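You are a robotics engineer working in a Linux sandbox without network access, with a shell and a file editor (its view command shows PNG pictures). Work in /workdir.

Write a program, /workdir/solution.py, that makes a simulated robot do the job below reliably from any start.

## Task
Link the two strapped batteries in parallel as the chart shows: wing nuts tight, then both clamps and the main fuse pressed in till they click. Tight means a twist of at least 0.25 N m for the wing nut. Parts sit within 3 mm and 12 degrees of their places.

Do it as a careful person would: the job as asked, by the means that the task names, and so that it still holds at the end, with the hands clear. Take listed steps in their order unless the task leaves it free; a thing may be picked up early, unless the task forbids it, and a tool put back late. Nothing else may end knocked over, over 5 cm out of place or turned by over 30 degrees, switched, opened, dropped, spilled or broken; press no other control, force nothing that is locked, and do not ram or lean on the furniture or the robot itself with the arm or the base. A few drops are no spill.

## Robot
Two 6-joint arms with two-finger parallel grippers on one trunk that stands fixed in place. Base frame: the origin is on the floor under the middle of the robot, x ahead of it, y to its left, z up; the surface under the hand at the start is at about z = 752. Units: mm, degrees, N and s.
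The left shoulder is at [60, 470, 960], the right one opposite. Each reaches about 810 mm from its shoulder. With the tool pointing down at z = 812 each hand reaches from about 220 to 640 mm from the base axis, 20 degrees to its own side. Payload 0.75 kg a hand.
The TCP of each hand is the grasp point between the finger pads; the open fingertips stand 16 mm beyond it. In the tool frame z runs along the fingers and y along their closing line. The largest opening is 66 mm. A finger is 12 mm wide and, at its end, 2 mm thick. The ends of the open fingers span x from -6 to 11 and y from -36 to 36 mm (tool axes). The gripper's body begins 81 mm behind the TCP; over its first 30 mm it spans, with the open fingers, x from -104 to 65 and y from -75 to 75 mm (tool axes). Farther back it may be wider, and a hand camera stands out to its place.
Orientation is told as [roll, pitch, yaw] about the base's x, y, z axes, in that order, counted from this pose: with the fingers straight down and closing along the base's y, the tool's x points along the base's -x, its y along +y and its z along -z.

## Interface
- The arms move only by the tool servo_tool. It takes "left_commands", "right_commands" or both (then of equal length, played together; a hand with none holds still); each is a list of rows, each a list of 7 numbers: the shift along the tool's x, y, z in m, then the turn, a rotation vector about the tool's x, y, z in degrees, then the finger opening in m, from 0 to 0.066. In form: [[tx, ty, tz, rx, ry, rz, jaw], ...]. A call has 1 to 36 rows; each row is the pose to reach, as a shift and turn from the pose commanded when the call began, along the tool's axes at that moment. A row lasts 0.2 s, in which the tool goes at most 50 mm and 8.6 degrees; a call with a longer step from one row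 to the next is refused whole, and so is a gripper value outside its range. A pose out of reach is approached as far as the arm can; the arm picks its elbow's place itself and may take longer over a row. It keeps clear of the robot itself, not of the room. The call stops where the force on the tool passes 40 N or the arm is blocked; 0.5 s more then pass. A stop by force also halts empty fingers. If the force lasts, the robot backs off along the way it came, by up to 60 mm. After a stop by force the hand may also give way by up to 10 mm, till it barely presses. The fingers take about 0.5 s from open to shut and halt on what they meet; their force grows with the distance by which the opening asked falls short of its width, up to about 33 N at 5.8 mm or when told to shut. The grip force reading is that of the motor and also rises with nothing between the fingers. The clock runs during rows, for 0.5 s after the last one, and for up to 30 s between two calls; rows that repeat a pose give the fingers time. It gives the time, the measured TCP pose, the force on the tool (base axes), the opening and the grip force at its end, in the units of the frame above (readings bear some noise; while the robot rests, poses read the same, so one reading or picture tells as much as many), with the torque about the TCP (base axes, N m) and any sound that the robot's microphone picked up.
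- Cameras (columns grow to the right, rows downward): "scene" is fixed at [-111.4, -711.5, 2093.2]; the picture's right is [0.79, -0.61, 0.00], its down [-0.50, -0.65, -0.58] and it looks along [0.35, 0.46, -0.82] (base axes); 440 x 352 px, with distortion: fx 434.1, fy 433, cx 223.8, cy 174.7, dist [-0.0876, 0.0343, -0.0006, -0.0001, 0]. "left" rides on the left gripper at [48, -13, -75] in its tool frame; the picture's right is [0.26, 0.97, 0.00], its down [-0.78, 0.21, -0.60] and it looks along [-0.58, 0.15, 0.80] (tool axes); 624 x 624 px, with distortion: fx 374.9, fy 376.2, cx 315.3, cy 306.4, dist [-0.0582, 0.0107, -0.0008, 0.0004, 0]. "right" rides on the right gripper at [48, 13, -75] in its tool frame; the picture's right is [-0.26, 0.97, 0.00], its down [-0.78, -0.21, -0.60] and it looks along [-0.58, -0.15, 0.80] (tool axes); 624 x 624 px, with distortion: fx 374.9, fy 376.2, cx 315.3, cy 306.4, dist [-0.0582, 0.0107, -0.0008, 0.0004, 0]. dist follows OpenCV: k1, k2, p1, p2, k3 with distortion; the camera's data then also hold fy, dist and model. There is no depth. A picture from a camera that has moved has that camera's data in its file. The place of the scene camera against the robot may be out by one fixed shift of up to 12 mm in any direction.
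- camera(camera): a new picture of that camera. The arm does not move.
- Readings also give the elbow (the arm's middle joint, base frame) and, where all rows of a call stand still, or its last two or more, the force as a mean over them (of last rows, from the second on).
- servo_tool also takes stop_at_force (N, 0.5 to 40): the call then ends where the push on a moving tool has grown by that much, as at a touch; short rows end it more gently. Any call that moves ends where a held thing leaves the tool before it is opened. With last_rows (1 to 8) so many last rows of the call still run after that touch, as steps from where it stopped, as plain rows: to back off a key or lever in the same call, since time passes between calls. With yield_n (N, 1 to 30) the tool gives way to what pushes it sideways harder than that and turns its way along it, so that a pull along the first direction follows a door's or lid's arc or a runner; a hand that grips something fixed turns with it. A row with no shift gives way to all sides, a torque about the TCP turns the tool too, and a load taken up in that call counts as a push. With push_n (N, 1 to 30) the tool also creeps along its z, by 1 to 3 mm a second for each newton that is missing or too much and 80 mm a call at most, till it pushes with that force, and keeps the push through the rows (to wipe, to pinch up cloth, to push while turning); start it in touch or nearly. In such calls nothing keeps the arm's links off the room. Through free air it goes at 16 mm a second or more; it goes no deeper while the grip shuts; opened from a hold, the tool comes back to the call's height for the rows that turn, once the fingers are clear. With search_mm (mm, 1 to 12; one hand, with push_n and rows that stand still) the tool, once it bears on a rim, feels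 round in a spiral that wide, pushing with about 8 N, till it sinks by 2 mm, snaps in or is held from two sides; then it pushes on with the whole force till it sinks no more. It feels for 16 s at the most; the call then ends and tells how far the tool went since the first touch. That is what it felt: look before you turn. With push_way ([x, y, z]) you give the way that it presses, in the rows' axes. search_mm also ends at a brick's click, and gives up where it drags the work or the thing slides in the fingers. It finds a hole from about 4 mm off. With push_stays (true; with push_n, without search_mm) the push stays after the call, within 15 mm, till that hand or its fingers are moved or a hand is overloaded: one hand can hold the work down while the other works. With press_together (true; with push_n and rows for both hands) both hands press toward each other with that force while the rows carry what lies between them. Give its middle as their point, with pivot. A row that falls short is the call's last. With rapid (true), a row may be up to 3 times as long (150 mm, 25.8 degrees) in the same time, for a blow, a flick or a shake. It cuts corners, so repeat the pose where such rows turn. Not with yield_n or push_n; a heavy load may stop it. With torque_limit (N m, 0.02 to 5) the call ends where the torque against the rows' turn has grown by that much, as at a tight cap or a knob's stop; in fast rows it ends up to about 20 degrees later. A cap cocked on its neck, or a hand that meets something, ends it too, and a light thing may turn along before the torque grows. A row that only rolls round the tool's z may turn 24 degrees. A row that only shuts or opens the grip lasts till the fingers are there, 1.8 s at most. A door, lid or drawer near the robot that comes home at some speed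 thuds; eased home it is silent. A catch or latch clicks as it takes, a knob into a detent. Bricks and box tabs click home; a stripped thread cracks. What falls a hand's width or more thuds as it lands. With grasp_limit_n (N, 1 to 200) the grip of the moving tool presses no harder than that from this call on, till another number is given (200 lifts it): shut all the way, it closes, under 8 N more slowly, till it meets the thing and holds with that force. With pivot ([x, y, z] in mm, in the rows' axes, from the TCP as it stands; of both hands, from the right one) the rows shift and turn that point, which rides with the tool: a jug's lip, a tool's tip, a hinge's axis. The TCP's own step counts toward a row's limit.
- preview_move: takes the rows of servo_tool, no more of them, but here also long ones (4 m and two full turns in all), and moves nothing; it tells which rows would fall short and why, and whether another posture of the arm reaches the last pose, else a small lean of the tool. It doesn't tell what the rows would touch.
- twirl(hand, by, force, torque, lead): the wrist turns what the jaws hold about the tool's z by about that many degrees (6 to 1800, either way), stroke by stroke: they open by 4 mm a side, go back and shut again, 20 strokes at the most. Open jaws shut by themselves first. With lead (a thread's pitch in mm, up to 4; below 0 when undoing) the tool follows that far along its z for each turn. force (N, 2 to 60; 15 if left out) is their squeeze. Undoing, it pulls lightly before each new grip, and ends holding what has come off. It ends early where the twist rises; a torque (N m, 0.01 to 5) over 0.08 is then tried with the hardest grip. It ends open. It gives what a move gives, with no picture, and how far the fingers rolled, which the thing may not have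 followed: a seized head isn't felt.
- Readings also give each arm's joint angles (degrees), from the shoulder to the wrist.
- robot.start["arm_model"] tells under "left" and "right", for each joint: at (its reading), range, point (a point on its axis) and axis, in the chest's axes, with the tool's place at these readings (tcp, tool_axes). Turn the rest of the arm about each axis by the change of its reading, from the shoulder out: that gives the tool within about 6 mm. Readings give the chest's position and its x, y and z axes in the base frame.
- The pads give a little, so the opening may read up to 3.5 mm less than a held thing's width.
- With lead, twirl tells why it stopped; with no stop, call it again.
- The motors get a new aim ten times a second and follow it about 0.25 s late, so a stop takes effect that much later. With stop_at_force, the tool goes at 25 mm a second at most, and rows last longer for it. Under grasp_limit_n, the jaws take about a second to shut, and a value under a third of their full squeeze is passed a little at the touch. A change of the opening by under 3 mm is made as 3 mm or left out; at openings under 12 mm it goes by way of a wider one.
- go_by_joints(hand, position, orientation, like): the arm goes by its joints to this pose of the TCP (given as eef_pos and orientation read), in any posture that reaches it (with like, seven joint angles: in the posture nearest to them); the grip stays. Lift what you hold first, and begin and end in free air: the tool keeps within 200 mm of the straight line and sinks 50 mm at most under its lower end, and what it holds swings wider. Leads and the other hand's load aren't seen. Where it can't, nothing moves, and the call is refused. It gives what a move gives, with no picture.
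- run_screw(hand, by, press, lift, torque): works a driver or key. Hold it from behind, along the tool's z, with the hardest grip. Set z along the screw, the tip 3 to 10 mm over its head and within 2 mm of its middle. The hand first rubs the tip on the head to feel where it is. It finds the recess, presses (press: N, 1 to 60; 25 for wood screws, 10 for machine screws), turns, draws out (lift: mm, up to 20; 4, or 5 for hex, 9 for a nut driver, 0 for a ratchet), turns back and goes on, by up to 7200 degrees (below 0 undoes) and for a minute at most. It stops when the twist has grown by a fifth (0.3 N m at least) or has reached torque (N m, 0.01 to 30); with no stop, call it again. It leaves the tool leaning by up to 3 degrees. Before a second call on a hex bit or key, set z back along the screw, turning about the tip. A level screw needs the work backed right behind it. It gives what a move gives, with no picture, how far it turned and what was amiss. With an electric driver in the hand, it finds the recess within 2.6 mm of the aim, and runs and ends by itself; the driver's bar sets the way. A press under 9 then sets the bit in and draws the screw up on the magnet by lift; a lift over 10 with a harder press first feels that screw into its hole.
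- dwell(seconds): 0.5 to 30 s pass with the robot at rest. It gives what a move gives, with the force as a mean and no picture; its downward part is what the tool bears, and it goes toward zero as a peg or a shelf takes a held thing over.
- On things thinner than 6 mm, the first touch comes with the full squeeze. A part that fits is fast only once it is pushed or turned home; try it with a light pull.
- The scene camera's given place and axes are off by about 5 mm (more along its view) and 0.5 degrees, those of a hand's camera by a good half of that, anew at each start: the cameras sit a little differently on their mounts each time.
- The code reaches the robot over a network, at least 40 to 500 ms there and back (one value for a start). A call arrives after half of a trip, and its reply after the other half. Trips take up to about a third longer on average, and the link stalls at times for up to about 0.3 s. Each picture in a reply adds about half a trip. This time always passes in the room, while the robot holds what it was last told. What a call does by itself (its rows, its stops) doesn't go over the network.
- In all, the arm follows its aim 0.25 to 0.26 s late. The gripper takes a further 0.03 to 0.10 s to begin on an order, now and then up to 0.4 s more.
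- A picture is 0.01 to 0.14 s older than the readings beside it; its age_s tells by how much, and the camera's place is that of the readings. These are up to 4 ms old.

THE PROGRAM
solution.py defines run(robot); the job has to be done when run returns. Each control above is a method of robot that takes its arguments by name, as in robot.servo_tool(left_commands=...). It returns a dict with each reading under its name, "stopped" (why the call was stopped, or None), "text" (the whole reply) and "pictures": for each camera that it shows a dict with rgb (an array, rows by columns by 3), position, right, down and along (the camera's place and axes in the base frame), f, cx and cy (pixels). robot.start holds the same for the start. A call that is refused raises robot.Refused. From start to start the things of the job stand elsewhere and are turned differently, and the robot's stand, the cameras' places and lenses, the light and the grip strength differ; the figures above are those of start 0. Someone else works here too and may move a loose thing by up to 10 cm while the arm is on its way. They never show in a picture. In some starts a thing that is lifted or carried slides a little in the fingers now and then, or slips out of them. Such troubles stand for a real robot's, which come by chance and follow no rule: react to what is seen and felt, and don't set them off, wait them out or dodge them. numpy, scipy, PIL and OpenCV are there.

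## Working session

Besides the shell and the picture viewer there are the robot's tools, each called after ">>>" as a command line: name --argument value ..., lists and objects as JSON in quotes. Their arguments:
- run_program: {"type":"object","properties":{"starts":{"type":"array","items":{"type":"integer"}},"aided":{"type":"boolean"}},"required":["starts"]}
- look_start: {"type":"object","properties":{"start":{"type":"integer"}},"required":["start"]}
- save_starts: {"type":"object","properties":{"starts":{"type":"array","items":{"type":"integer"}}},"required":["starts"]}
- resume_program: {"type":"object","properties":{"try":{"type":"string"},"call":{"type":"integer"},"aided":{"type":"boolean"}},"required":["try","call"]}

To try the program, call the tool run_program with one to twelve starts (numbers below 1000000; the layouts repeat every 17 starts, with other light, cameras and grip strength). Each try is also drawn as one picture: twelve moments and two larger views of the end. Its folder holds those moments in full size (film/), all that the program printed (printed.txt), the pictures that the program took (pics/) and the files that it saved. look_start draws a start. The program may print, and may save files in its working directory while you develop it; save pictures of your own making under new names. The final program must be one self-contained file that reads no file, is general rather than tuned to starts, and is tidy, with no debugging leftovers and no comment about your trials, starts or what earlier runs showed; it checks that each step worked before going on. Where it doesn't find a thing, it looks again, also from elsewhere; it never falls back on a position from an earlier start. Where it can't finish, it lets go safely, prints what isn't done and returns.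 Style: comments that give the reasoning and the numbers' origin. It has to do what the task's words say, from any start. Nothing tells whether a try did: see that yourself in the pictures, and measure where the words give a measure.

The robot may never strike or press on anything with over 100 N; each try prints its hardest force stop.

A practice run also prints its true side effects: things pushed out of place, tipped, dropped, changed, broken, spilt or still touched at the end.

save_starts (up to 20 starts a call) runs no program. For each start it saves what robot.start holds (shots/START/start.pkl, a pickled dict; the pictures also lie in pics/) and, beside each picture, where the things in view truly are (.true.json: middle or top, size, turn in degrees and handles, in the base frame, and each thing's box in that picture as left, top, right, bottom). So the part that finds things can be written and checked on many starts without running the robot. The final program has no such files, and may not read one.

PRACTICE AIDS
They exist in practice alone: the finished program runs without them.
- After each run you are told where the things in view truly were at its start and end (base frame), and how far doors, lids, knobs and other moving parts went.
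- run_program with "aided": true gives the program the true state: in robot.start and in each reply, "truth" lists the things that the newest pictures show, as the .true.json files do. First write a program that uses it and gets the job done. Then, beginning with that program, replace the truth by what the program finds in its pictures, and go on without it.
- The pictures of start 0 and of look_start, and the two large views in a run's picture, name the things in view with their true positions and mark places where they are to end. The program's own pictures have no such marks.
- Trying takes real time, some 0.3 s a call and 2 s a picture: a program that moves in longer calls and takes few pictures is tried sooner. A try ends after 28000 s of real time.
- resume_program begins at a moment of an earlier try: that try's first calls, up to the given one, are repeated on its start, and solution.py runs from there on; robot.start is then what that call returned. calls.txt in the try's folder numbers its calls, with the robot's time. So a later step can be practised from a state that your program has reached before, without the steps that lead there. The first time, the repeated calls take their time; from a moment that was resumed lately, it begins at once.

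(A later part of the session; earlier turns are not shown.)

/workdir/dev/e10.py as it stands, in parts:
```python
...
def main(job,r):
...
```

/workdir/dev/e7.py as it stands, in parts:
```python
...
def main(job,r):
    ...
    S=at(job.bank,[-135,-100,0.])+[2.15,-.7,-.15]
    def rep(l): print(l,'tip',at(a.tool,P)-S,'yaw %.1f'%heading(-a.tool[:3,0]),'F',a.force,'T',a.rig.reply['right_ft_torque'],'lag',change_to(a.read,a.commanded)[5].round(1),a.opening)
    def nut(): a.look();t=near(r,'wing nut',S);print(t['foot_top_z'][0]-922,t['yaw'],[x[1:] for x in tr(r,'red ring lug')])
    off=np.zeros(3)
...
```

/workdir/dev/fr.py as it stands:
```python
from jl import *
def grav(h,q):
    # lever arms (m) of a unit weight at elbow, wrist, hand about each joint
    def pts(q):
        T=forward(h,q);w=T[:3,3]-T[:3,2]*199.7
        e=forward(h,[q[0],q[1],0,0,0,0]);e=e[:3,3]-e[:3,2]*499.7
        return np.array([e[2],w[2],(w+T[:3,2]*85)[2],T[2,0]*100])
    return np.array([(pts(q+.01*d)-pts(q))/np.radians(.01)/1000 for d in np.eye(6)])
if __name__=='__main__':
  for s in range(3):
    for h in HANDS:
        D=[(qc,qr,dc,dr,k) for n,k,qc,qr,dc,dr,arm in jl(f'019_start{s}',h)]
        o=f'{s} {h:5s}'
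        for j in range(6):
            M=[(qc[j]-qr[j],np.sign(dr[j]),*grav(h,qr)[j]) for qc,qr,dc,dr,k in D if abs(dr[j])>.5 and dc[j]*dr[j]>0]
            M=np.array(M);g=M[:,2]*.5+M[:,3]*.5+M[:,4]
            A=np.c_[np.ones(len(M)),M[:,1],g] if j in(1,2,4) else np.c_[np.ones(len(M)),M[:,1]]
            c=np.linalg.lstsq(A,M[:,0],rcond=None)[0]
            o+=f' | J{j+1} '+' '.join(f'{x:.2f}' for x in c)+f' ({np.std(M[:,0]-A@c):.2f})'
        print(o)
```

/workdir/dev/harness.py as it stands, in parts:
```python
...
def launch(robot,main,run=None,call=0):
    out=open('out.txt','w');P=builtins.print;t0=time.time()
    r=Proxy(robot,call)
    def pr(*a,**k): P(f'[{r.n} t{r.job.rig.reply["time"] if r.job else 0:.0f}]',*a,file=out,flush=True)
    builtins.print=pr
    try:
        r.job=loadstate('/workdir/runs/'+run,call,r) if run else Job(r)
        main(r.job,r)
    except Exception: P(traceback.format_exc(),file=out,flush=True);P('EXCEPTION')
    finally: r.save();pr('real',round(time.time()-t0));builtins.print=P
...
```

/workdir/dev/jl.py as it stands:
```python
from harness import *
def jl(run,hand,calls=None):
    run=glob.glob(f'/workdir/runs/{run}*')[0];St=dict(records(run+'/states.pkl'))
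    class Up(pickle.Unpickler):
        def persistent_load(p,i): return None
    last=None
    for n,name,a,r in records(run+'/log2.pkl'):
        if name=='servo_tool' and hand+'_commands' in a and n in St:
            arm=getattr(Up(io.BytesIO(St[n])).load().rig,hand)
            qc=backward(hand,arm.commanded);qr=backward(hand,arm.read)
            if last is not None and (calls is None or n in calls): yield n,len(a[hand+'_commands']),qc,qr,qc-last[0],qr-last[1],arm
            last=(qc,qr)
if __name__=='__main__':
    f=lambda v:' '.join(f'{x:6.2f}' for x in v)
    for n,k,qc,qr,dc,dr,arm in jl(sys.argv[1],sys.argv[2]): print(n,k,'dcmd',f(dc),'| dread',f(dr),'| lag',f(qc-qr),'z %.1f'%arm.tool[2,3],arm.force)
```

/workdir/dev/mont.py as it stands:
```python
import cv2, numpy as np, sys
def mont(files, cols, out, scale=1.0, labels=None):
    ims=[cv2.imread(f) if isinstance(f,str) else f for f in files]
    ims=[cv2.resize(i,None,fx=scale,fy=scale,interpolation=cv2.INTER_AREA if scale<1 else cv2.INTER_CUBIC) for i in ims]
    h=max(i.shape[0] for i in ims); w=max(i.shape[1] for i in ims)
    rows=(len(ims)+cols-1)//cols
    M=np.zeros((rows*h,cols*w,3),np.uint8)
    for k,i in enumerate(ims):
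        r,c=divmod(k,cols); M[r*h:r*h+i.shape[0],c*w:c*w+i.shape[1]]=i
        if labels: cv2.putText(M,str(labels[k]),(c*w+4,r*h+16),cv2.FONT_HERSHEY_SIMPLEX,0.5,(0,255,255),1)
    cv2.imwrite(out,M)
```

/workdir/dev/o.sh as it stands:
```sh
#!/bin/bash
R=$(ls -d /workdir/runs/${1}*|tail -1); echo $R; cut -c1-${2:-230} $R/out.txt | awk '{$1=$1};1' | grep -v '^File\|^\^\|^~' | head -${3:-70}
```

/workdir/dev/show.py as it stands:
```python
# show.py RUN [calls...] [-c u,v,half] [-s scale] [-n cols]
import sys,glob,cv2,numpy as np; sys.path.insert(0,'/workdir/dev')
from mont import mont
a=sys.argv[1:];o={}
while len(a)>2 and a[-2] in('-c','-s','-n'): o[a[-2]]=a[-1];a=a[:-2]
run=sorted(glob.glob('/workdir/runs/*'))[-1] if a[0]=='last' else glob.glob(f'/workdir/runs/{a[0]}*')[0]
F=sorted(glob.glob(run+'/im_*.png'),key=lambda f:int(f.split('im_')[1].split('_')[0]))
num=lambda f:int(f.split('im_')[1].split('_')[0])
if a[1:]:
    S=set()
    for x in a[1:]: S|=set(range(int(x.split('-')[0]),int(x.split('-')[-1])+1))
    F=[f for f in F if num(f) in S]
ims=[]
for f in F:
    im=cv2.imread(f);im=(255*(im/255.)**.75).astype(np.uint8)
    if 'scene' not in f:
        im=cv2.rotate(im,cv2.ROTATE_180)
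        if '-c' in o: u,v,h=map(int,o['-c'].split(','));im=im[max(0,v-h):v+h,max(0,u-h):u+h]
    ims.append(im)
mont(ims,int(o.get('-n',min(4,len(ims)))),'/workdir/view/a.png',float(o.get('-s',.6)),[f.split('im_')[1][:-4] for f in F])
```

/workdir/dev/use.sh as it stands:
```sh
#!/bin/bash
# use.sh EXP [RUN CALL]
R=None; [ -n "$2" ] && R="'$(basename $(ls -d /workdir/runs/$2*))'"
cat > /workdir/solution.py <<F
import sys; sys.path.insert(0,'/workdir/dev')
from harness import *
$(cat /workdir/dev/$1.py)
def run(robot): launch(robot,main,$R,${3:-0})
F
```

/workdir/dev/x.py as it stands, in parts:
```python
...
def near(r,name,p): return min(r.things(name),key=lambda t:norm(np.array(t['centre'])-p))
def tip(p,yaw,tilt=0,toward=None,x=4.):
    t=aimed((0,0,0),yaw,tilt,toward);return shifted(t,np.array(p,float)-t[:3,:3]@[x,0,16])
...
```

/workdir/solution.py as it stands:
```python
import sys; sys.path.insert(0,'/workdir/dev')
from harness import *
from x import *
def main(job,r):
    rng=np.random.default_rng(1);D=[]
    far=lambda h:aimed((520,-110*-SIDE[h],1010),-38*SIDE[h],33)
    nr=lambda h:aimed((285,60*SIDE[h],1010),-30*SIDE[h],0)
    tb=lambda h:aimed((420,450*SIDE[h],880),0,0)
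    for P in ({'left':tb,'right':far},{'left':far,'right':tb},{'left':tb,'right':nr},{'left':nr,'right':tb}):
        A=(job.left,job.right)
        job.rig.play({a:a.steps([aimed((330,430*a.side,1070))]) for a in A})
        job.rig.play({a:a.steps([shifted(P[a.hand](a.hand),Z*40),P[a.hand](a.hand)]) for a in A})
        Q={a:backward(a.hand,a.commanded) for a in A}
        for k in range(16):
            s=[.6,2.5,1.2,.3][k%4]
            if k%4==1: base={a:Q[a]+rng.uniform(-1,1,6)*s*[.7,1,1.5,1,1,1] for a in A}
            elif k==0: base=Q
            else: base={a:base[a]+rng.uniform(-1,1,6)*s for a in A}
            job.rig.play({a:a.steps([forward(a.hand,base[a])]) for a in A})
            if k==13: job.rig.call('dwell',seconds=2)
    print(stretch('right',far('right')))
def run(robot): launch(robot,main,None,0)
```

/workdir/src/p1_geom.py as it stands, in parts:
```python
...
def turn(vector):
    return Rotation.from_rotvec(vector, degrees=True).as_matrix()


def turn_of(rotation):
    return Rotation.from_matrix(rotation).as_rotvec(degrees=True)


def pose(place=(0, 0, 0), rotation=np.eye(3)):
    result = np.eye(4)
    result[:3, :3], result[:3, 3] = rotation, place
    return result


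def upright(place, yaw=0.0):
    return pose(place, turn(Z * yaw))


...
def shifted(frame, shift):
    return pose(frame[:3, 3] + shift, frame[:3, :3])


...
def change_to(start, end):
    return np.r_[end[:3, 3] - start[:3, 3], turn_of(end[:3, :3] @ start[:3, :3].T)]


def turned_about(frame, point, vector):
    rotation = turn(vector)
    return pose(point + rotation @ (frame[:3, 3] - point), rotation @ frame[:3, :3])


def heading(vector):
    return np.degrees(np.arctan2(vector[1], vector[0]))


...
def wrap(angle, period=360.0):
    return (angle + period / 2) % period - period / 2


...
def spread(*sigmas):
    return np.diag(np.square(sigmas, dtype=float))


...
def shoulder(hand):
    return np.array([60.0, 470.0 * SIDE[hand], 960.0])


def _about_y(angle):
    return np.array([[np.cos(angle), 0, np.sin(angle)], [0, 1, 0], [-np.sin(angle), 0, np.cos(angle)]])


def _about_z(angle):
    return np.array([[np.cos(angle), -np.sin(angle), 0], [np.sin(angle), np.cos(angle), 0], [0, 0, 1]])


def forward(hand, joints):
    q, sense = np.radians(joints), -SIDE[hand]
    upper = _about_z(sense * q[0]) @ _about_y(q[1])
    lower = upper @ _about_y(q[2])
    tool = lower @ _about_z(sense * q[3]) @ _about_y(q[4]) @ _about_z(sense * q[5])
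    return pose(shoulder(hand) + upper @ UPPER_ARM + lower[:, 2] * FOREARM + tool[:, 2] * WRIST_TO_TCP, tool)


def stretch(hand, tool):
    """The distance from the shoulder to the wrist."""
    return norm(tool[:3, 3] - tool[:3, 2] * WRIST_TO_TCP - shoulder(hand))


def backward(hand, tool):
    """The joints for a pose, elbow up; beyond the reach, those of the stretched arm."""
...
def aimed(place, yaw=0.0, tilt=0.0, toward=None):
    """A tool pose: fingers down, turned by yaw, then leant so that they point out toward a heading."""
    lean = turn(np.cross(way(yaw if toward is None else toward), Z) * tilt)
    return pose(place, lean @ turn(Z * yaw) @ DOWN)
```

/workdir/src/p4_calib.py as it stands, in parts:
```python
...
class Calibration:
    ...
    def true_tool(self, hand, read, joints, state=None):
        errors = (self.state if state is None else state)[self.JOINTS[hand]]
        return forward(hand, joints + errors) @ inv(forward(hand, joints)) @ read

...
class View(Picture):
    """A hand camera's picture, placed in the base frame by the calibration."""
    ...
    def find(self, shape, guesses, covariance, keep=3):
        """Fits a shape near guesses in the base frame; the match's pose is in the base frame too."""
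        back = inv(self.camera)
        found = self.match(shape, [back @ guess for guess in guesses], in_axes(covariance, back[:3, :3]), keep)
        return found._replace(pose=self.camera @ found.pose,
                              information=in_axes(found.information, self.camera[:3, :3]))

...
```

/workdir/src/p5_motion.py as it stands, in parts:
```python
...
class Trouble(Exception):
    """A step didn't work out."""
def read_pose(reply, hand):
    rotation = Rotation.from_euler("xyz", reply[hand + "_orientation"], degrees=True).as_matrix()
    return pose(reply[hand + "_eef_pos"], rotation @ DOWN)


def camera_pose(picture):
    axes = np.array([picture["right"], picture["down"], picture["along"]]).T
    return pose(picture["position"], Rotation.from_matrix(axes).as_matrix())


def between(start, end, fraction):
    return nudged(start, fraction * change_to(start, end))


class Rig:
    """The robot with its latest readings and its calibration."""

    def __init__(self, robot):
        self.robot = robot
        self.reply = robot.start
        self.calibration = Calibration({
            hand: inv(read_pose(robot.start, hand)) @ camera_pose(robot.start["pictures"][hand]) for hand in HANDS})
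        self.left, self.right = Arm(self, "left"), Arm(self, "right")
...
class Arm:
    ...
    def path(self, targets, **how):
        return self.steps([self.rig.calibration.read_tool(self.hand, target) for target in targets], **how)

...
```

```bash
cd /workdir
python - <<'E'
s=open('/workdir/src/p5_motion.py').read()
head=s[:s.index('class Rig:')]
new='''# The joints are springs with dry friction. Each comes to rest short of its command by its dead band
# and sags under the weight beyond it; both were fitted to the readings of small free moves (degrees).
DEAD_BAND = np.array([0.38, 0.68, 0.34, 0.12, 0.06, 0.3])
FINGERTIP = np.array([5.0, 0.0, FINGER_TIP_Z])


def sag(joints):
    q = np.radians(joints)
    upper, lower = _about_y(q[1]), _about_y(q[1] + q[2])
    hand = 0.085 * (lower @ _about_z(q[3]) @ _about_y(q[4]))[:, 2]
    fore = 0.45 * lower[0, 2] + hand[0]
    roll = np.cross(lower[:, 2], hand)[2]
    pitch = np.cross(lower @ _about_z(q[3]) @ Y, hand)[2]
    return np.array([0, -1.65 * (0.002 * (upper @ UPPER_ARM)[0] + fore), -1.6 * fore, 10 * roll, 10 * pitch, 0])


def dead_band(step):
    """After a fast step the arm's swing carries the first joint over more than half of its dead band."""
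    return DEAD_BAND * np.r_[1 - 0.3 * min(abs(step[0]), 2), np.ones(5)]


def by_wrist(hand, tool, point, place):
    """The pose that brings a point of the tool to a place with the two shoulder joints at rest.
    They have the widest dead bands, so small or quick moves are best made without them."""
    joints, level = backward(hand, tool), tool[:3, 1]

    def miss(q):
        moved = forward(hand, np.r_[joints[:2], q])
        return np.r_[at(moved, point) - place, 100 * moved[:3, 0] @ level]
    q = joints[2:].copy()
    for _ in range(5):
        now = miss(q)
        slope = np.array([miss(q + step) - now for step in 0.01 * np.eye(4)]).T / 0.01
        q -= np.linalg.solve(slope.T @ slope + 1e-3 * np.eye(4), slope.T @ now)
    return forward(hand, np.r_[joints[:2], q])


# One row: the pose that is wanted (true), the pose that is commanded for it, and the opening.
Row = namedtuple("Row", "aim command jaw")


class Rig:
    """The robot with its latest readings and its calibration."""

    def __init__(self, robot):
        self.robot = robot
        self.reply = robot.start
        self.calibration = Calibration({
            hand: inv(read_pose(robot.start, hand)) @ camera_pose(robot.start["pictures"][hand]) for hand in HANDS})
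        self.left, self.right = Arm(self, "left"), Arm(self, "right")

    def call(self, name, **arguments):
        try:
            self.reply = getattr(self.robot, name)(**arguments)
        except self.robot.Refused as refusal:
            raise Trouble(f"the robot refused a move: {refusal}") from refusal
        return self.reply

    def play(self, paths, free=True, **options):
        """Sends {arm: rows} in calls of up to 36 rows. Gives why it stopped, or None.
        A free move touches nothing, so that its miss tells how the joints sag."""
        length = max(len(rows) for rows in paths.values())
        paths = {arm: rows + rows[-1:] * (length - len(rows)) for arm, rows in paths.items()}
        for first in range(0, length, 36):
            parts = {arm: rows[first:first + 36] for arm, rows in paths.items()}
            before = {arm: backward(arm.hand, arm.read) for arm in paths}
            commands = {arm.hand + "_commands": [arm.numbers(row) for row in rows] for arm, rows in parts.items()}
            stopped = self.call("servo_tool", **commands, **options)["stopped"]
            for arm, rows in parts.items():
                arm.aim, arm.commanded, arm.jaw = rows[-1]
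                # After a stop, or short of its goal, the robot takes the measured pose as the commanded one.
                if stopped or f"{arm.hand} hand out of reach" in self.reply["text"]:
                    arm.aim, arm.commanded = arm.tool, arm.read
                elif free:
                    arm.learn_sag(before[arm], rows)
            if stopped:
                return stopped
        return None


class Arm:
    """One arm. Poses are true ones (calibrated), apart from read and commanded, which are the motors'."""

    def __init__(self, rig, hand):
        self.rig, self.hand, self.side = rig, hand, SIDE[hand]
        self.bias = np.zeros(6)
        self.aim, self.jaw = self.tool, min(self.opening, 66.0)
        # The arm begins sagging under a command that points straight down.
        joints = backward(hand, self.read)
        self.commanded = pose(forward(hand, joints + sag(joints))[:3, 3], DOWN)

    @property
    def read(self):
        return read_pose(self.rig.reply, self.hand)

    @property
    def joints(self):
        return np.delete(np.array(self.rig.reply[self.hand + "_joint angles"], float), 2)

    @property
    def opening(self):
        return self.rig.reply[self.hand + "_gripper_width"]

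    @property
    def force(self):
        return np.array(self.rig.reply[self.hand + "_contact_force"], float)

    @property
    def torque(self):
        return np.array(self.rig.reply[self.hand + "_ft_torque"], float)

    @property
    def tool(self):
        return self.rig.calibration.true_tool(self.hand, self.read, self.joints)

    def look(self):
        picture = self.rig.robot.camera(camera=self.hand)["pictures"][self.hand]
        return View(picture, self.rig.calibration, self.hand, self.read, self.joints, self.opening)

    def numbers(self, row):
        step = inv(self.commanded) @ row.command
        return [float(v) for v in (*step[:3, 3] / 1000, *turn_of(step[:3, :3]), np.clip(row.jaw, 0, 66) / 1000)]

    def rest(self, command):
        """Where the joints would come to rest under a command, if they had no friction."""
        joints = backward(self.hand, command)
        return joints - sag(joints) - self.bias

    def learn_sag(self, joints, rows):
        for row in rows:
            rest = self.rest(row.command)
            band = dead_band(rest - joints)
            joints = np.clip(joints, rest - band, rest + band)
        miss = wrap(joints - backward(self.hand, self.read))
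        self.bias = np.clip(self.bias + 0.5 * np.clip(miss, -0.5, 0.5), -1.5, 1.5)

    def rows(self, targets, jaw=None, speed=36.0, spin=7.5, after=None):
        """Rows through these poses, of about speed mm and spin degrees each, led by the joints' sag and
        friction. They begin at the present aim, or follow the rows given as after."""
        rows = list(after or [])
        last = rows[-1] if rows else Row(self.aim, self.commanded, self.jaw)
        jaw = last.jaw if jaw is None else jaw
        read_tool = self.rig.calibration.read_tool
        joints = backward(self.hand, read_tool(self.hand, last.aim) if rows else self.read)
        lead = np.clip((self.rest(last.command) - joints) / DEAD_BAND, -1, 1)
        for target in targets:
            for aim in interpolated(last.aim, target, speed, spin):
                step = backward(self.hand, read_tool(self.hand, aim)) - joints
                # A step of under 0.1 degrees is lost in the scatter of the friction: the lead changes gradually.
                joints, lead = joints + step, np.clip(lead + step / 0.05, -1, 1)
                command = forward(self.hand, joints + sag(joints) + self.bias + lead * dead_band(step))
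                rows += [Row(aim, part, jaw) for part in interpolated(last.command, command, 49.0, 8.4)]
                last = rows[-1]
        return rows

    def go(self, *targets, jaw=None, speed=36.0, spin=7.5, **options):
        return self.rig.play({self: self.rows(targets, jaw, speed, spin)}, **options)

    def settle(self, target, point=FINGERTIP, tolerance=0.7, tries=3):
        """Corrects what is left of the miss of a point of the tool after a free move to the target."""
        place = at(target, point)
        for _ in range(tries):
            miss = norm(place - at(self.tool, point))
            if miss < tolerance:
                break
            self.go(target if miss > 3.5 else by_wrist(self.hand, self.tool, point, place))
        self.aim = shifted(self.tool, place - at(self.tool, point))

    def grip(self, jaw, **options):
        return self.rig.play({self: [Row(self.aim, self.commanded, jaw)]}, free=False, **options)
'''
head+='''def interpolated(start, end, shift, spin):
    """Poses from after start up to end, in equal steps of at most shift mm and spin degrees."""
    change = change_to(start, end)
    count = int(np.ceil(max(1, norm(change[:3]) / shift, norm(change[3:]) / spin) - 1e-6))
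    return [between(start, end, k / count) for k in range(1, count + 1)]


'''
open('/workdir/src/p5_motion.py','w').write(head+new)
s=open('/workdir/dev/harness.py').read()
s=s.replace("        main(r.job,r)","        for a in (r.job.left,r.job.right):\n            if not hasattr(a,'bias'): a.bias=np.zeros(6);a.aim=a.tool\n        main(r.job,r)")
open('/workdir/dev/harness.py','w').write(s)
E
cat > /tmp/t.py <<'E'
import sys;sys.path.insert(0,'/workdir/dev')
from fr import *
for h in HANDS:
  for q in ([30,50,25,20,50,10],[10,-17,107,-30,80,5]):
    G=grav(h,np.array(q,float));g=G[:,0]*.5+G[:,1]*.5+G[:,2];print(h,np.array([0,1.65,1.6,10,10,0])*g,sag(np.array(q,float)))
E
python /tmp/t.py
```

```text
left [ 0.   -1.72 -0.81  0.22 -0.66  0.  ] [ 0.   -1.72 -0.81  0.22 -0.66  0.  ]
left [ 0.   -0.67 -0.74 -0.42 -0.13  0.  ] [ 0.   -0.67 -0.74 -0.42 -0.13  0.  ]
right [ 0.   -1.72 -0.81  0.22 -0.66  0.  ] [ 0.   -1.72 -0.81  0.22 -0.66  0.  ]
right [ 0.   -0.67 -0.74 -0.42 -0.13  0.  ] [ 0.   -0.67 -0.74 -0.42 -0.13  0.  ]
```

```bash
cd /workdir; cat > dev/e11.py <<'E'
from x import *
def main(job,r):
    a=job.right;r.strict=True;P=np.array([2,0,16.])
    S=at(job.bank,[-135,-100,0.])+[2.15,-.7,-.15]
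    def rep(l): print(l,'tip',at(a.tool,P)-S,'yaw %.1f'%heading(-a.tool[:3,0]),'F',a.force,'T',a.torque,a.opening)
    def nut():
        v=a.look();t=near(r,'wing nut',S);m=v.find(NUT,[upright(S+Z*3,t['yaw'])],spread(1,1,1,.3,.3,2));print('   nut',t['foot_top_z'][0]-922,t['yaw'],round(m.share,2),m.pose[:3,3]-S,round(heading(m.pose[:3,0]),1))
    T=lambda yaw,z=17:tip(S+Z*z,yaw,x=2)
    a.go(T(-25,12),free=False,jaw=26);a.go(T(-10));rep('up');nut();a.go(T(-10));rep('up')
    a.go(T(60),T(120),T(170),free=False);rep('loosened');nut()
    a.go(T(100),T(30),free=False);rep('fw');nut()
    for k,y in enumerate(range(24,-110,-8)):
        a.go(T(y),free=False);rep(y)
        if k%2==0: nut()
        if a.torque[2]>3: break
E
dev/use.sh e11 018 144
```

```text
(no output)
```

>>> resume_program --try "018_start0" --call 144 --aided true

```text
start 0: the program ran to its end; ended at 203 s after 34 calls; force stops 0; side effects: twin red nut1 is still touched; picture: runs/020_start0/film.png
truly, at the start (base frame, mm): red ring lug middle [266.0, -259.0, 746.0], turned -95.0 degrees; red ring lug middle [331.0, -409.0, 746.0], turned 141.0 degrees; black ring lug middle [315.0, 541.0, 746.0], turned -69.0 degrees; black ring lug middle [296.0, 379.0, 746.0], turned 55.0 degrees; wing nut middle [365.0, -215.0, 751.0], turned -33.0 degrees; wing nut middle [363.0, -319.0, 751.0], turned 14.0 degrees; red push-on clamp middle [630.0, -429.0, 752.0], turned 174.0 degrees; wing nut middle [411.0, 356.0, 751.0], turned -22.0 degrees; wing nut middle [363.0, 401.0, 751.0], turned 5.0 degrees; black push-on clamp middle [607.0, 566.0, 752.0], turned 5.0 degrees; main fuse middle [583.0, 501.0, 759.0], turned -3.0 degrees; red link middle [275.0, -344.0, 745.0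]
truly, at the end (base frame, mm): red ring lug middle [302.0, 151.0, 929.0], turned -126.0 degrees; red ring lug middle [279.0, -11.0, 929.0], turned 109.0 degrees; black ring lug middle [315.0, 541.0, 746.0], turned -69.0 degrees; black ring lug middle [296.0, 379.0, 746.0], turned 55.0 degrees; wing nut middle [365.0, -215.0, 751.0], turned -33.0 degrees; wing nut middle [285.0, -30.0, 937.0], turned -39.0 degrees; red push-on clamp middle [630.0, -429.0, 752.0], turned 174.0 degrees; wing nut middle [411.0, 356.0, 751.0], turned -22.0 degrees; wing nut middle [363.0, 401.0, 751.0], turned 5.0 degrees; black push-on clamp middle [607.0, 566.0, 752.0], turned 5.0 degrees; main fuse middle [583.0, 501.0, 759.0], turned -3.0 degrees; red link middle [265.0, 73.0, 927.0]; black link middle [331.0, 457.0, 745.0]; black feed middle [497.0, 467.0, 745.0]; fuse rest middle [583.0, 499.0, 746.0], turned -3.0 degrees; red feed middle [491.0, -332.0, 745.0]
```

```bash
cd /workdir; dev/o.sh
```

```text
/workdir/runs/020_start0
[146 t174] up tip [ 0.62 3.92 24.64] yaw -9.6 F [-1.1 -2.7 -2.2] T [ 0.06 0.01 -0.05] 25.8
[147 t174] nut 3.0 11.0 0.69 [-2.03 0.99 2.98] 10.9
[148 t175] up tip [ 1.5 1.67 24.02] yaw -10.1 F [-0.5 -2.5 0.7] T [0.05 0.01 0.07] 25.8
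[149 t181] loosened tip [-2.67 1.81 21.82] yaw 170.3 F [2.8 4.4 1.1] T [-0.12 0.04 -0.12] 26.2
[150 t181] nut 4.0 114.0 0.78 [0.11 0.36 4.08] 113.9
[151 t186] fw tip [ 0.14 0.61 20.8 ] yaw 30.3 F [-3.3 -5.1 -1.5] T [0.09 0. 0.08] 26.0
[152 t186] nut 4.0 86.0 0.75 [-1.89 0.27 3.42] 86.3
[153 t187] 24 tip [ 0.17 0.9 20.7 ] yaw 24.3 F [-2.2 -1.3 2.4] T [0.01 0.04 0.06] 26.0
[154 t187] nut 4.0 80.0 0.79 [-1.84 0.43 3.19] 80.5
[155 t188] 16 tip [ 0.16 1.64 20.1 ] yaw 16.5 F [-0.2 1.7 2.3] T [-0.04 0.05 0.1 ] 26.0
[156 t189] 8 tip [ 0.32 1.47 19.9 ] yaw 8.5 F [-1.3 1. 0.2] T [ 0.07 -0.01 0.12] 26.0
[157 t189] nut 3.0 65.0 0.79 [-2.01 0.81 3.25] 64.5
[158 t190] 0 tip [ 0.53 1.4 20.01] yaw 0.8 F [ 3.4 7.5 -0.5] T [-0.12 0.04 0.19] 26.2
[159 t191] -8 tip [ 0.34 0.93 19.91] yaw -7.4 F [-2.4 -0.6 -2. ] T [ 0.08 -0.03 0.28] 26.4
[160 t191] nut 3.0 50.0 0.81 [-1.89 1.01 3.27] 50.2
[161 t192] -16 tip [ 0.38 0.85 19.91] yaw -14.8 F [ 0.8 -0.1 3.7] T [-0.08 -0.03 0.44] 26.6
[162 t193] -24 tip [ 0.27 0.61 19.81] yaw -22.7 F [-0.6 -1.6 4.1] T [ 0.13 -0.14 0.59] 26.6
[163 t193] nut 3.0 35.0 0.83 [-1.84 1.27 3.16] 36.0
[164 t194] -32 tip [ 0.18 0.34 19.81] yaw -30.4 F [-0.2 0.7 3.9] T [ 0.01 -0.12 0.77] 26.6
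[165 t195] -40 tip [ 0.32 0.3 19.91] yaw -37.8 F [-1.2 -1.3 2.7] T [ 0.14 -0.3 0.96] 26.8
[166 t195] nut 3.0 20.0 0.84 [-1.58 1.53 3.37] 20.9
[167 t196] -48 tip [ 0.21 0.13 19.91] yaw -45.7 F [2.9 3.8 0.2] T [-0.19 0.01 1.14] 26.8
[168 t197] -56 tip [-0.27 -0.06 20.32] yaw -53.2 F [ 4.8 5.2 -1.5] T [-0.12 0.18 1.32] 26.8
[169 t197] nut 3.0 5.0 0.82 [-1.79 1.55 3.68] 5.2
[170 t198] -64 tip [-0.32 -0.14 20.32] yaw -60.9 F [3.1 2.7 4.6] T [-0.1 0.18 1.54] 27.0
[171 t199] -72 tip [-0.34 -0.31 20.02] yaw -68.5 F [1.8 0.2 3.2] T [-0.06 0.13 1.7 ] 27.0
[172 t199] nut 3.0 -10.0 0.83 [-1.4 1.67 3.37] -10.2
[173 t200] -80 tip [-0.4 -0.38 20.02] yaw -76.0 F [1.5 1.2 5. ] T [-0.19 -0.23 1.88] 27.2
[174 t201] -88 tip [-0.72 -0.42 20.12] yaw -83.5 F [ 2.7 -0.8 6.6] T [-0.23 -0.12 2.07] 27.2
[175 t201] nut 3.0 -24.0 0.79 [-1.22 1.75 3.4 ] -24.2
[176 t202] -96 tip [-0.88 -0.54 20.12] yaw -91.3 F [ 1. -2.3 3.8] T [-0.18 0. 2.32] 27.4
[177 t203] -104 tip [-0.82 -0.37 20.12] yaw -98.8 F [ 2.1 -2.2 5.8] T [-0.27 0.02 2.42] 27.6
[178 t203] nut 3.0 -39.0 0.78 [-0.7 1.98 3.67] -39.0
[178 t203] real 73
```

```bash
cd /workdir
cat dev/e8.py; cat > dev/e12.py <<'E'
from x import *
def footprint(tilt,depth):
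    R=aimed((0,0,0),0,tilt)[:3,:3];P=(np.array([(18,0,-24),(10,0,16),(0,0,16),(-14.7,0,-24)])-[10,0,16])@R.T
    pts=np.concatenate([np.linspace(P[i],P[i+1],80) for i in range(3)]);u=pts[pts[:,2]<depth,0];return u.min(),u.max()
def main(job,r):
    a=job.right;r.strict=True;N=np.array([10,0,16.])
    S=at(job.B,[135,-100,0.]);print(S,a.tool[:3,3],stretch('right',a.tool))
    def rep(l): print(l,'N',turn(-Z*hd)@(at(a.tool,N)-S),'miss',at(a.aim,N)-at(a.tool,N),'F',a.force,'T',a.torque,a.opening,'bias',a.bias)
    def nut(z):
        v=a.look();t=near(r,'wing nut',S);m=v.find(NUT,[upright(S+Z*z,t['yaw'])],spread(1.5,1.5,1.5,1,1,2));print('   nut',t['foot_top_z'][0]-922,t['yaw'],t['tilt'],round(m.share,2),m.pose[:3,3]-S,round(heading(m.pose[:3,0]),1));return m.pose
    hd=heading(S-shoulder('right'));print('hd',hd,heading(a.tool[:3,2]))
    nut(11.2);a.aim=shifted(a.tool,-Z*3)
    a.go(*[turned_about(a.aim,S,-Z*k) for k in(5,10,15,20)],free=False);rep('swung');nut(11.2)
    a.grip(50);a.go(shifted(a.tool,Z*25),free=False);n=nut(11.2)
    tilt=38;c=aimed((0,0,0),hd,tilt);c=shifted(c,S+Z*(34+10)-at(c,N));a.go(c,jaw=0);a.go(shifted(c,-Z*8));rep('above');print(stretch('right',a.tool),footprint(tilt-6,8),footprint(tilt+6,8))
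    un,uf=-10.5-footprint(tilt-6,8)[1],10.5-footprint(tilt+6,8)[0];U,V=way(hd),way(hd+90);base=a.tool
    def W(ang,z): ang=np.radians(ang);return by_wrist('right',base,N,S+Z*z+U*((un+uf)/2-(uf-un)/2*np.cos(ang))+V*14.5*np.sin(ang))
    a.go(W(20,38));a.go(W(20,26));rep('in');ang=20
    for k in range(8):
        A=ang+30*np.arange(1,13);a.go(*[W(x,26-1.25*x/360) for x in A],free=False);ang=A[-1];rep(k);nut(11.2-1.25*(k+1))
E
dev/use.sh e12 014 112
```

```text
from x import *
def main(job,r):
    a=job.right;r.strict=True;tilt=40
    N=upright((363,-319,740),14);yaw=104
    a.go(shifted(a.tool,Z*40),tip((363,-319,1020),yaw,20),tip((363,-335,790),yaw,tilt),jaw=54)
    m=a.look().find(NUT,[N],spread(3,3,3,.3,.3,4));N=m.pose;print(m.share,N[:3,3],heading(N[:3,0]))
    yaw=heading(N[:3,0])+90;G=tip(at(N,Z*14.5)+way(yaw)*2,yaw,tilt,x=5)
    a.nudge(shifted(G,Z*8));print(a.settle(G,(4,0,16),1.));v=a.look();N=v.find(NUT,[N],spread(1,1,1,.3,.3,2)).pose
    L=inv(a.tool)@N;a.grip(0);st(a,'grip')
    a.go(shifted(G,Z*30));L=held(a,a.look(),NUT,L)
    p=np.array([135,-100,0.]);B=job.bank;h=heading(at(B,p)-shoulder('right'))
    def T(dz): return upright(at(B,p+Z*dz),h+12-90)@inv(L)
    a.go(shifted(G,Z*250),T(60),T(28));v=a.look();L=held(a,v,NUT,L);B=local(job,v,p);print(a.joints)
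    print(a.settle(T(17),L[:3,3],.8));v=a.look();L=held(a,v,NUT,L);B=local(job,v,p);print('nut',at(inv(B)@a.tool,L[:3,3])-p,near(r,'wing nut',at(B,p)))
    job.L,job.B=L,B
    a.settle(shifted(T(16),way(h+60)*2.5),L[:3,3],.8);print('nut',at(inv(B)@a.tool,L[:3,3])-p)
    job.rig.play({a:[(a.commanded,0)]*3},push_n=8,search_mm=5,push_way=[float(x) for x in -a.commanded[2,:3]]);st(a)
    v=a.look();L=held(a,v,NUT,L);B=local(job,v,p);print('nut',at(inv(B)@a.tool,L[:3,3])-p,near(r,'wing nut',at(B,p)))
```

>>> resume_program --try "014_start0" --call 112 --aided true

```text
start 0: the program ran to its end; ended at 138 s after 25 calls; force stops 1, the hardest at 54 N; side effects: none; picture: runs/021_start0/film.png
truly, at the start (base frame, mm): red ring lug middle [266.0, -259.0, 746.0], turned -95.0 degrees; red ring lug middle [331.0, -409.0, 746.0], turned 141.0 degrees; black ring lug middle [315.0, 541.0, 746.0], turned -69.0 degrees; black ring lug middle [296.0, 379.0, 746.0], turned 55.0 degrees; wing nut middle [365.0, -215.0, 751.0], turned -33.0 degrees; wing nut middle [363.0, -319.0, 751.0], turned 14.0 degrees; red push-on clamp middle [630.0, -429.0, 752.0], turned 174.0 degrees; wing nut middle [411.0, 356.0, 751.0], turned -22.0 degrees; wing nut middle [363.0, 401.0, 751.0], turned 5.0 degrees; black push-on clamp middle [607.0, 566.0, 752.0], turned 5.0 degrees; main fuse middle [583.0, 501.0, 759.0], turned -3.0 degrees; red link middle [275.0, -344.0, 745.0]
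truly, at the end (base frame, mm): red ring lug middle [302.0, 151.0, 929.0], turned -127.0 degrees; red ring lug middle [277.0, -11.0, 929.0], turned 109.0 degrees; black ring lug middle [315.0, 541.0, 746.0], turned -69.0 degrees; black ring lug middle [296.0, 379.0, 746.0], turned 55.0 degrees; wing nut middle [555.0, -30.0, 943.0], turned -129.0 degrees; red push-on clamp middle [630.0, -429.0, 752.0], turned 174.0 degrees; wing nut middle [411.0, 356.0, 751.0], turned -22.0 degrees; wing nut middle [363.0, 401.0, 751.0], turned 5.0 degrees; black push-on clamp middle [607.0, 566.0, 752.0], turned 5.0 degrees; main fuse middle [583.0, 501.0, 759.0], turned -3.0 degrees; battery chart middle [789.0, 70.0, 1003.0], turned -90.0 degrees; red link middle [264.0, 74.0, 925.0]; black link middle [331.0, 457.0, 745.0]; black feed middle [497.0, 467.0, 745.0]; red feed middle [491.0, -332.0, 745.0]; fuse rest middle [583.0, 499.0, 746.0], turned -3.0 degrees
EXCEPTION
```

```bash
cd /workdir; dev/o.sh; python dev/show.py last -c 312,380,150 -s 1 -n 4
```

```text
/workdir/runs/021_start0
[112 t106] [554.22 -28.89 922.14] [553.1 -30.54 962.57] 580.8116011276645
[112 t106] hd 41.74965888298539 52.26224424318266
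[113 t106] nut 11.0 -36.0 0 0.76 [ 0.72 0.73 10.15] -37.2
[114 t108] swung N [-2.08 1.04 21.51] miss [ 0.91 -0.64 -2.95] F [ -4.7 -6.3 -12.1] T [0.11 0.02 0.09] 36.9 bias [0. 0. 0. 0. 0. 0.]
[115 t108] nut 11.0 -56.0 0 0.7 [0.12 1.06 9.86] -56.1
[118 t110] nut 11.0 -56.0 0 0.78 [0.33 1.04 9.88] -56.0
[120 t112] above N [ 2.62 1.75 55.58] miss [ -0.79 -3.05 -19.58] F [0.8 0.1 1.6] T [ 0.01 0.05 -0.01] 0.0 bias [-0. 0.5 0.13 0.11 0.5 -0.13]
[120 t112] 565.3185454035415 (np.float64(-7.438028634305969), np.float64(8.480480961564261)) (np.float64(-11.463397936314756), np.float64(7.193398003386513))
[122 t114] in N [-16.21 6.17 29.58] miss [-0.34 -1.93 -3.58] F [4.4 4. 0.9] T [-0.08 0.04 -0.01] 0.0 bias [-0.02 0.54 0.38 -0.04 0.78 0.07]
[123 t117] 0 N [-17.81 -9. 25.19] miss [-9.25 10.46 -0.51] F [ 3.3 -0.5 0.9] T [ 0.02 -0.03 -0.02] 0.0 bias [-0.02 0.54 0.38 -0.04 0.78 0.07]
[124 t117] nut 11.0 -126.0 0 0.77 [0.43 0.7 9.83] -126.3
[125 t120] 1 N [-18.41 1.17 22.89] miss [-2.03 3.27 0.55] F [ 3.4 1.2 -0.2] T [-0.01 0.02 -0.06] 0.0 bias [-0.02 0.54 0.38 -0.04 0.78 0.07]
[126 t120] nut 10.0 -164.0 0 0.6 [0.17 0.49 9.98] -165.0
[127 t123] 2 N [-18.36 9.48 25.28] miss [ 3.47 -2.96 -3.1 ] F [-4.1 -2.1 -1.1] T [ 0.05 -0.06 -0.05] 0.0 bias [-0.02 0.54 0.38 -0.04 0.78 0.07]
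[128 t123] nut 10.0 96.0 0 0.77 [0.41 0.71 9.39] 97.2
[129 t126] 3 N [-19.05 -1.11 29.31] miss [-3.07 5.4 -8.38] F [-3.2 -3.2 0.3] T [ 0. 0. -0.04] 0.0 bias [-0.02 0.54 0.38 -0.04 0.78 0.07]
[130 t126] nut 10.0 34.0 0 0.8 [0.44 0.67 8.95] 34.5
[131 t130] 4 N [-19.17 3.63 27.51] miss [ 0.18 1.94 -7.83] F [-4.5 -5.4 0.6] T [ 0. -0.02 -0.07] 0.0 bias [-0.02 0.54 0.38 -0.04 0.78 0.07]
[132 t130] nut 10.0 15.0 0 0.78 [1.27 1.32 8.16] 15.2
[133 t133] 5 N [-17.8 6.08 28.03] miss [ 0.79 -0.8 -9.6 ] F [2. 1.4 0.7] T [-0.03 0.06 -0.02] 0.0 bias [-0.02 0.54 0.38 -0.04 0.78 0.07]
[134 t133] nut 10.0 4.0 0 0.73 [1.79 1.51 7.81] 4.0
[135 t136] 6 N [-17.01 -12.2 26.04] miss [-11.98 12.31 -8.86] F [3.3 0.1 4.5] T [-0.07 0.01 -0.06] 0.0 bias [-0.02 0.54 0.38 -0.04 0.78 0.07]
[136 t136] nut 9.0 -111.0 0 0.8 [0.69 1.22 8.17] -111.3
[137 t136] < servo_tool stopped in row 7 (right hand): the force on the tool passed its limit at 54 N (the readings are from after the stop); the commanded pose is now the measured one
Traceback (most recent call last):
main(r.job,r)
A=ang+30*np.arange(1,13);a.go(*[W(x,26-1.25*x/360) for x in A],free=False);ang=A[-1];rep(k);nut(11.2-1.25*(k+1))
return self.rig.play({self: self.rows(targets, jaw, speed, spin)}, **options)
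stopped = self.call("servo_tool", **commands, **options)["stopped"]
self.reply = getattr(self.robot, name)(**arguments)
if s.strict and name=='servo_tool' and (rep.get('stopped') and not ('stop_at_force' in a or 'torque_limit' in a or 'search_mm' in a) or 'out of reach' in rep['text']): raise RuntimeError('strict')
RuntimeError: strict

[137 t136] real 49
```

View /workdir/view/a.png

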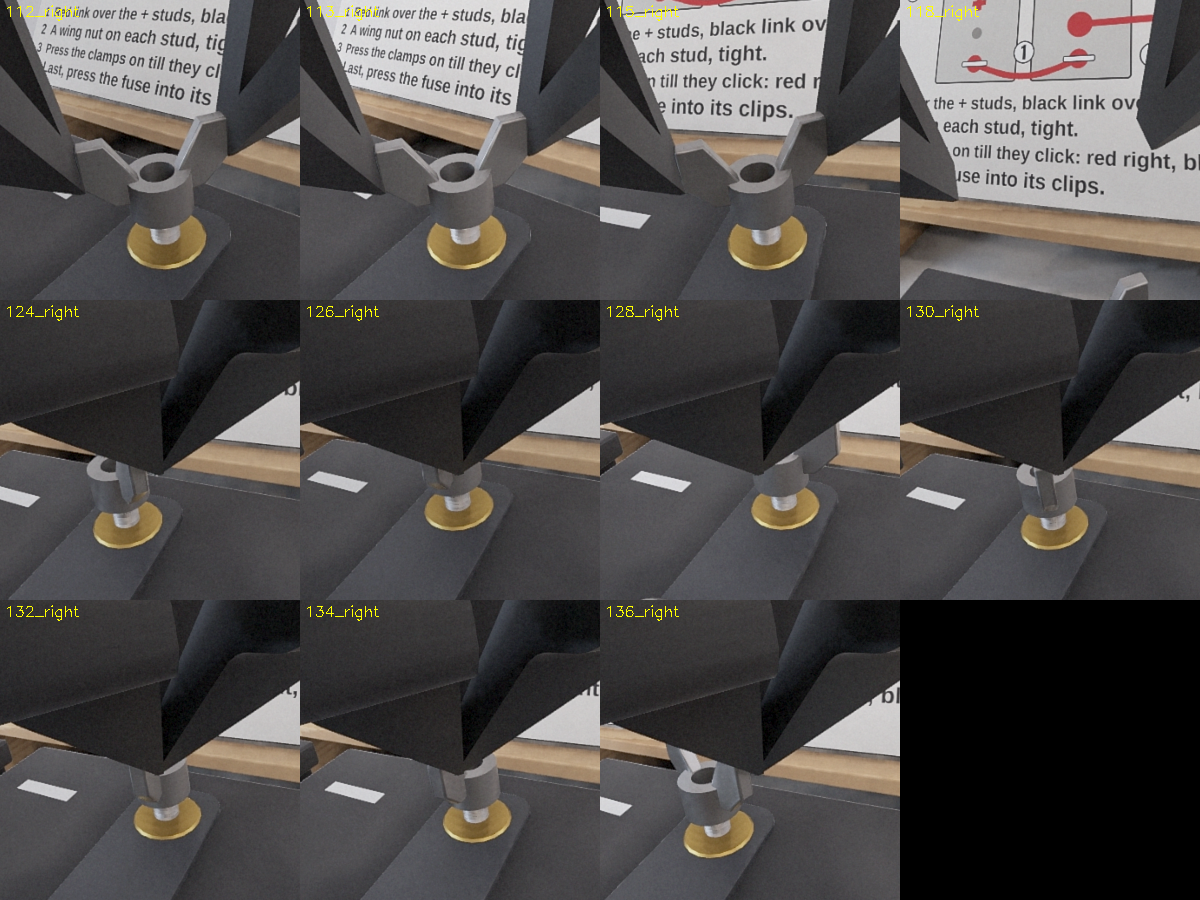

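```bash
cd /workdir; grep -h "<" runs/014*/out.txt runs/009*/out.txt | cut -c1-400; cat > dev/e13.py <<'E'
from x import *
def main(job,r):
    a=job.right
    def rep(l): q=backward('right',a.read);print(l,'miss',(a.aim-a.tool)[:3,3],'lag',backward('right',a.commanded)-q,'sag',sag(q),'F',a.force)
    far=aimed((560,-30,1030),42,38);print(stretch('right',far))
    a.go(aimed((330,-430,1070)),far);rep('far')
    def wig():
        for d in ([0,0,-15],[0,0,0],[-10,-10,0],[0,0,0]): a.go(shifted(far,d),free=False);rep(d)
    wig()
    for d in (Z*30,-Z*30):
        a.go(shifted(far,d),stop_at_force=.5,free=False);rep('stop');a.grip(66);rep('still');a.bias=-sag(a.joints);wig()
    job.rig.play({a:[Row(a.aim,a.commanded,66)]*3},push_n=5,free=False);rep('push');a.grip(66);rep('still');wig()
    a.go(aimed((330,-430,1070)),free=False);rep('park')
E
dev/use.sh e13
```

```text
[111 t97]   < servo_tool the right tool went since the first touch: [-0.3, -2.8, -2.0] | stopped in row 3 (right hand): it sank and bears again, or is held from two sides; the commanded pose is now the measured one
```

>>> run_program --starts '[0]' --aided true

```text
start 0: the program ran to its end; ended at 28 s after 24 calls; force stops 0; side effects: none; picture: runs/022_start0/film.png
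truly, at the start (base frame, mm): red ring lug middle [266.0, -259.0, 746.0], turned -95.0 degrees; red ring lug middle [331.0, -409.0, 746.0], turned 141.0 degrees; black ring lug middle [315.0, 541.0, 746.0], turned -69.0 degrees; black ring lug middle [296.0, 379.0, 746.0], turned 55.0 degrees; wing nut middle [365.0, -215.0, 751.0], turned -33.0 degrees; wing nut middle [363.0, -319.0, 751.0], turned 14.0 degrees; red push-on clamp middle [630.0, -429.0, 752.0], turned 174.0 degrees; wing nut middle [411.0, 356.0, 751.0], turned -22.0 degrees; wing nut middle [363.0, 401.0, 751.0], turned 5.0 degrees; black push-on clamp middle [607.0, 566.0, 752.0], turned 5.0 degrees; main fuse middle [583.0, 501.0, 759.0], turned -3.0 degrees; red link middle [275.0, -344.0, 745.0]
truly, at the end (base frame, mm): red ring lug middle [266.0, -259.0, 746.0], turned -95.0 degrees; red ring lug middle [331.0, -409.0, 746.0], turned 141.0 degrees; black ring lug middle [315.0, 541.0, 746.0], turned -69.0 degrees; black ring lug middle [296.0, 379.0, 746.0], turned 55.0 degrees; wing nut middle [365.0, -215.0, 751.0], turned -33.0 degrees; wing nut middle [363.0, -319.0, 751.0], turned 14.0 degrees; red push-on clamp middle [630.0, -429.0, 752.0], turned 174.0 degrees; wing nut middle [411.0, 356.0, 751.0], turned -22.0 degrees; wing nut middle [363.0, 401.0, 751.0], turned 5.0 degrees; black push-on clamp middle [607.0, 566.0, 752.0], turned 5.0 degrees; main fuse middle [583.0, 501.0, 759.0], turned -3.0 degrees; red link middle [275.0, -344.0, 745.0]; red feed middle [491.0, -332.0, 745.0]
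```

```bash
cd /workdir; dev/o.sh "" 300
```

```text
/workdir/runs/022_start0
[0 t0] 588.7678528260745
[1 t6] far miss [ 1.5 -4.1 -2. ] lag [-0.03 -0.62 -1.74 -0.03 0.71 -0.07] sag [ 0. -1.63 -0.8 0.01 -0.53 0. ] F [-3.6 -4.6 -2.2]
[2 t6] [0, 0, -15] miss [-2.1 -1.1 3.2] lag [-0.34 -2.25 -1.39 -0.61 1.04 0.69] sag [ 0. -1.64 -0.8 0.01 -0.53 0. ] F [9. 6.6 0.6]
[3 t7] [0, 0, 0] miss [-0.6 -2.8 -1.4] lag [ 0.06 -0.57 -1.93 -0.14 1.12 0.18] sag [ 0. -1.63 -0.8 0.01 -0.53 0. ] F [-6.7 -5.6 -3.4]
[4 t8] [-10, -10, 0] miss [-2.7 -2.5 1.7] lag [-0.44 -2.49 -0.69 -0.21 0.82 0.08] sag [ 0. -1.59 -0.8 0.01 -0.53 0. ] F [5.2 6. 1.6]
[5 t9] [0, 0, 0] miss [-1.9 -1.9 -0.9] lag [ 0.32 -0.82 -1.53 -0.62 0.86 0.71] sag [ 0. -1.64 -0.8 0.01 -0.53 0. ] F [-6.2 -5.5 -2.7]
[6 t10] stop miss [-1.6 -3.2 -0.7] lag [ 0.24 -0.89 -1.48 -0.64 0.99 0.59] sag [ 0. -1.65 -0.77 0.01 -0.53 0. ] F [-6.2 -5.4 -3.3]
[7 t11] still miss [-1.7 -3.4 -1.2] lag [ 0.23 -1.15 -0.88 -0.63 0.65 0.57] sag [ 0. -1.65 -0.77 0.01 -0.53 0. ] F [-5.6 -5.8 -2.1]
[8 t12] [0, 0, -15] miss [-0.7 -3.4 28.7] lag [ 0.1 -3.43 0.84 -0.29 -0.22 -0.02] sag [ 0. -1.66 -0.8 0.01 -0.49 0. ] F [8.1 6.6 1. ]
[9 t13] [0, 0, 0] miss [-0.4 -3.5 24.2] lag [-0.49 -2.61 -0.72 -0.43 0.56 0.45] sag [ 0. -1.65 -0.8 0.01 -0.5 0. ] F [-0.5 -0.4 -2.4]
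[10 t14] [-10, -10, 0] miss [-0.5 -3. 26.7] lag [-0.48 -2.75 -0.16 -0.3 0.45 0.15] sag [ 0. -1.61 -0.8 0.01 -0.5 0. ] F [7.5 7.8 0.9]
[11 t15] [0, 0, 0] miss [ 0.1 -1.6 24.1] lag [-0.44 -0.5 -2.13 -0.3 1.33 0.36] sag [ 0. -1.65 -0.8 0.01 -0.5 0. ] F [-6.2 -5.1 -1.7]
[12 t15] < servo_tool stopped in row 1 (right hand): the force on the tool changed by as much as was asked; the commanded pose now lies on the row's line, as far along as the tool got
[12 t16] stop miss [0. 0. 0.] lag [0. 0. 0. 0. 0. 0.] sag [ 0. -1.65 -0.8 0.01 -0.5 0. ] F [-5.8 -4.8 -2.7]
[13 t16] still miss [ 0. 0. -0.1] lag [ 0. -0. 0.03 0. -0.02 -0. ] sag [ 0. -1.65 -0.8 0.01 -0.5 0. ] F [-6.3 -5.8 -2.4]
[14 t17] [0, 0, -15] miss [-0.3 -1. 7. ] lag [-0.15 -1.28 0.32 -0.13 0.05 0.19] sag [ 0. -1.64 -0.8 0.01 -0.52 0. ] F [7.1 6. 2.1]
[15 t18] [0, 0, 0] miss [-0.5 -0.6 4.6] lag [-0.37 0.71 -1.42 -0.17 1.14 -0.24] sag [ 0. -1.64 -0.8 0.01 -0.52 0. ] F [-5.8 -5.7 -2. ]
[16 t19] [-10, -10, 0] miss [-1.5 -1.5 5.6] lag [-0.32 -1.14 0.2 -0.24 0.58 -0.05] sag [ 0. -1.59 -0.8 0.01 -0.52 0. ] F [6.3 5. 2.3]
[17 t20] [0, 0, 0] miss [-0.5 -1.6 3.6] lag [ 0.26 0.47 -0.65 -0.01 0.68 0.24] sag [ 0. -1.64 -0.8 0.01 -0.52 0. ] F [-6. -5.9 -2.9]
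[18 t21] push miss [-3.9 -5.6 9.6] lag [ 0.19 -1.58 2.04 0. -0.17 0.1 ] sag [ 0. -1.66 -0.79 0.01 -0.52 0. ] F [-6.5 -4.6 -2.4]
[19 t21] still miss [-4.1 -5.9 10. ] lag [ 0.18 -1.7 2.2 0.01 -0.2 0.09] sag [ 0. -1.66 -0.79 0.01 -0.52 0. ] F [-7.3 -5.4 -2.2]
[20 t22] [0, 0, -15] miss [-4.6 -5.3 14.1] lag [-0.44 -3.18 2.4 0.11 -0.04 -0.27] sag [ 0. -1.66 -0.8 0.01 -0.52 0. ] F [7.6 7.2 1.6]
[21 t23] [0, 0, 0] miss [-4.8 -4.8 8.4] lag [-0.42 -2.42 1.1 0.06 0.75 0.08] sag [ 0. -1.65 -0.8 0.01 -0.53 0. ] F [-1.9 -0.5 -1.1]
[22 t24] [-10, -10, 0] miss [-5.3 -5.9 14.3] lag [-0.46 -3.16 2.3 0.17 0.1 -0.24] sag [ 0. -1.61 -0.8 0.01 -0.52 0. ] F [7. 6.6 1.3]
[23 t24] [0, 0, 0] miss [-5.8 -5.6 10.7] lag [-0.33 -1.73 1.98 -0.17 0.34 0.31] sag [ 0. -1.66 -0.8 0.01 -0.53 0. ] F [-7.2 -6.6 -1.8]
[24 t28] park miss [-2.8 -2.5 15.4] lag [ 0.27 -0.59 -1.7 -1.3 3.14 0.45] sag [ 0. -0.67 -0.72 0.02 0.01 0. ] F [4. 0.6 0.8]
[24 t28] real 36
```

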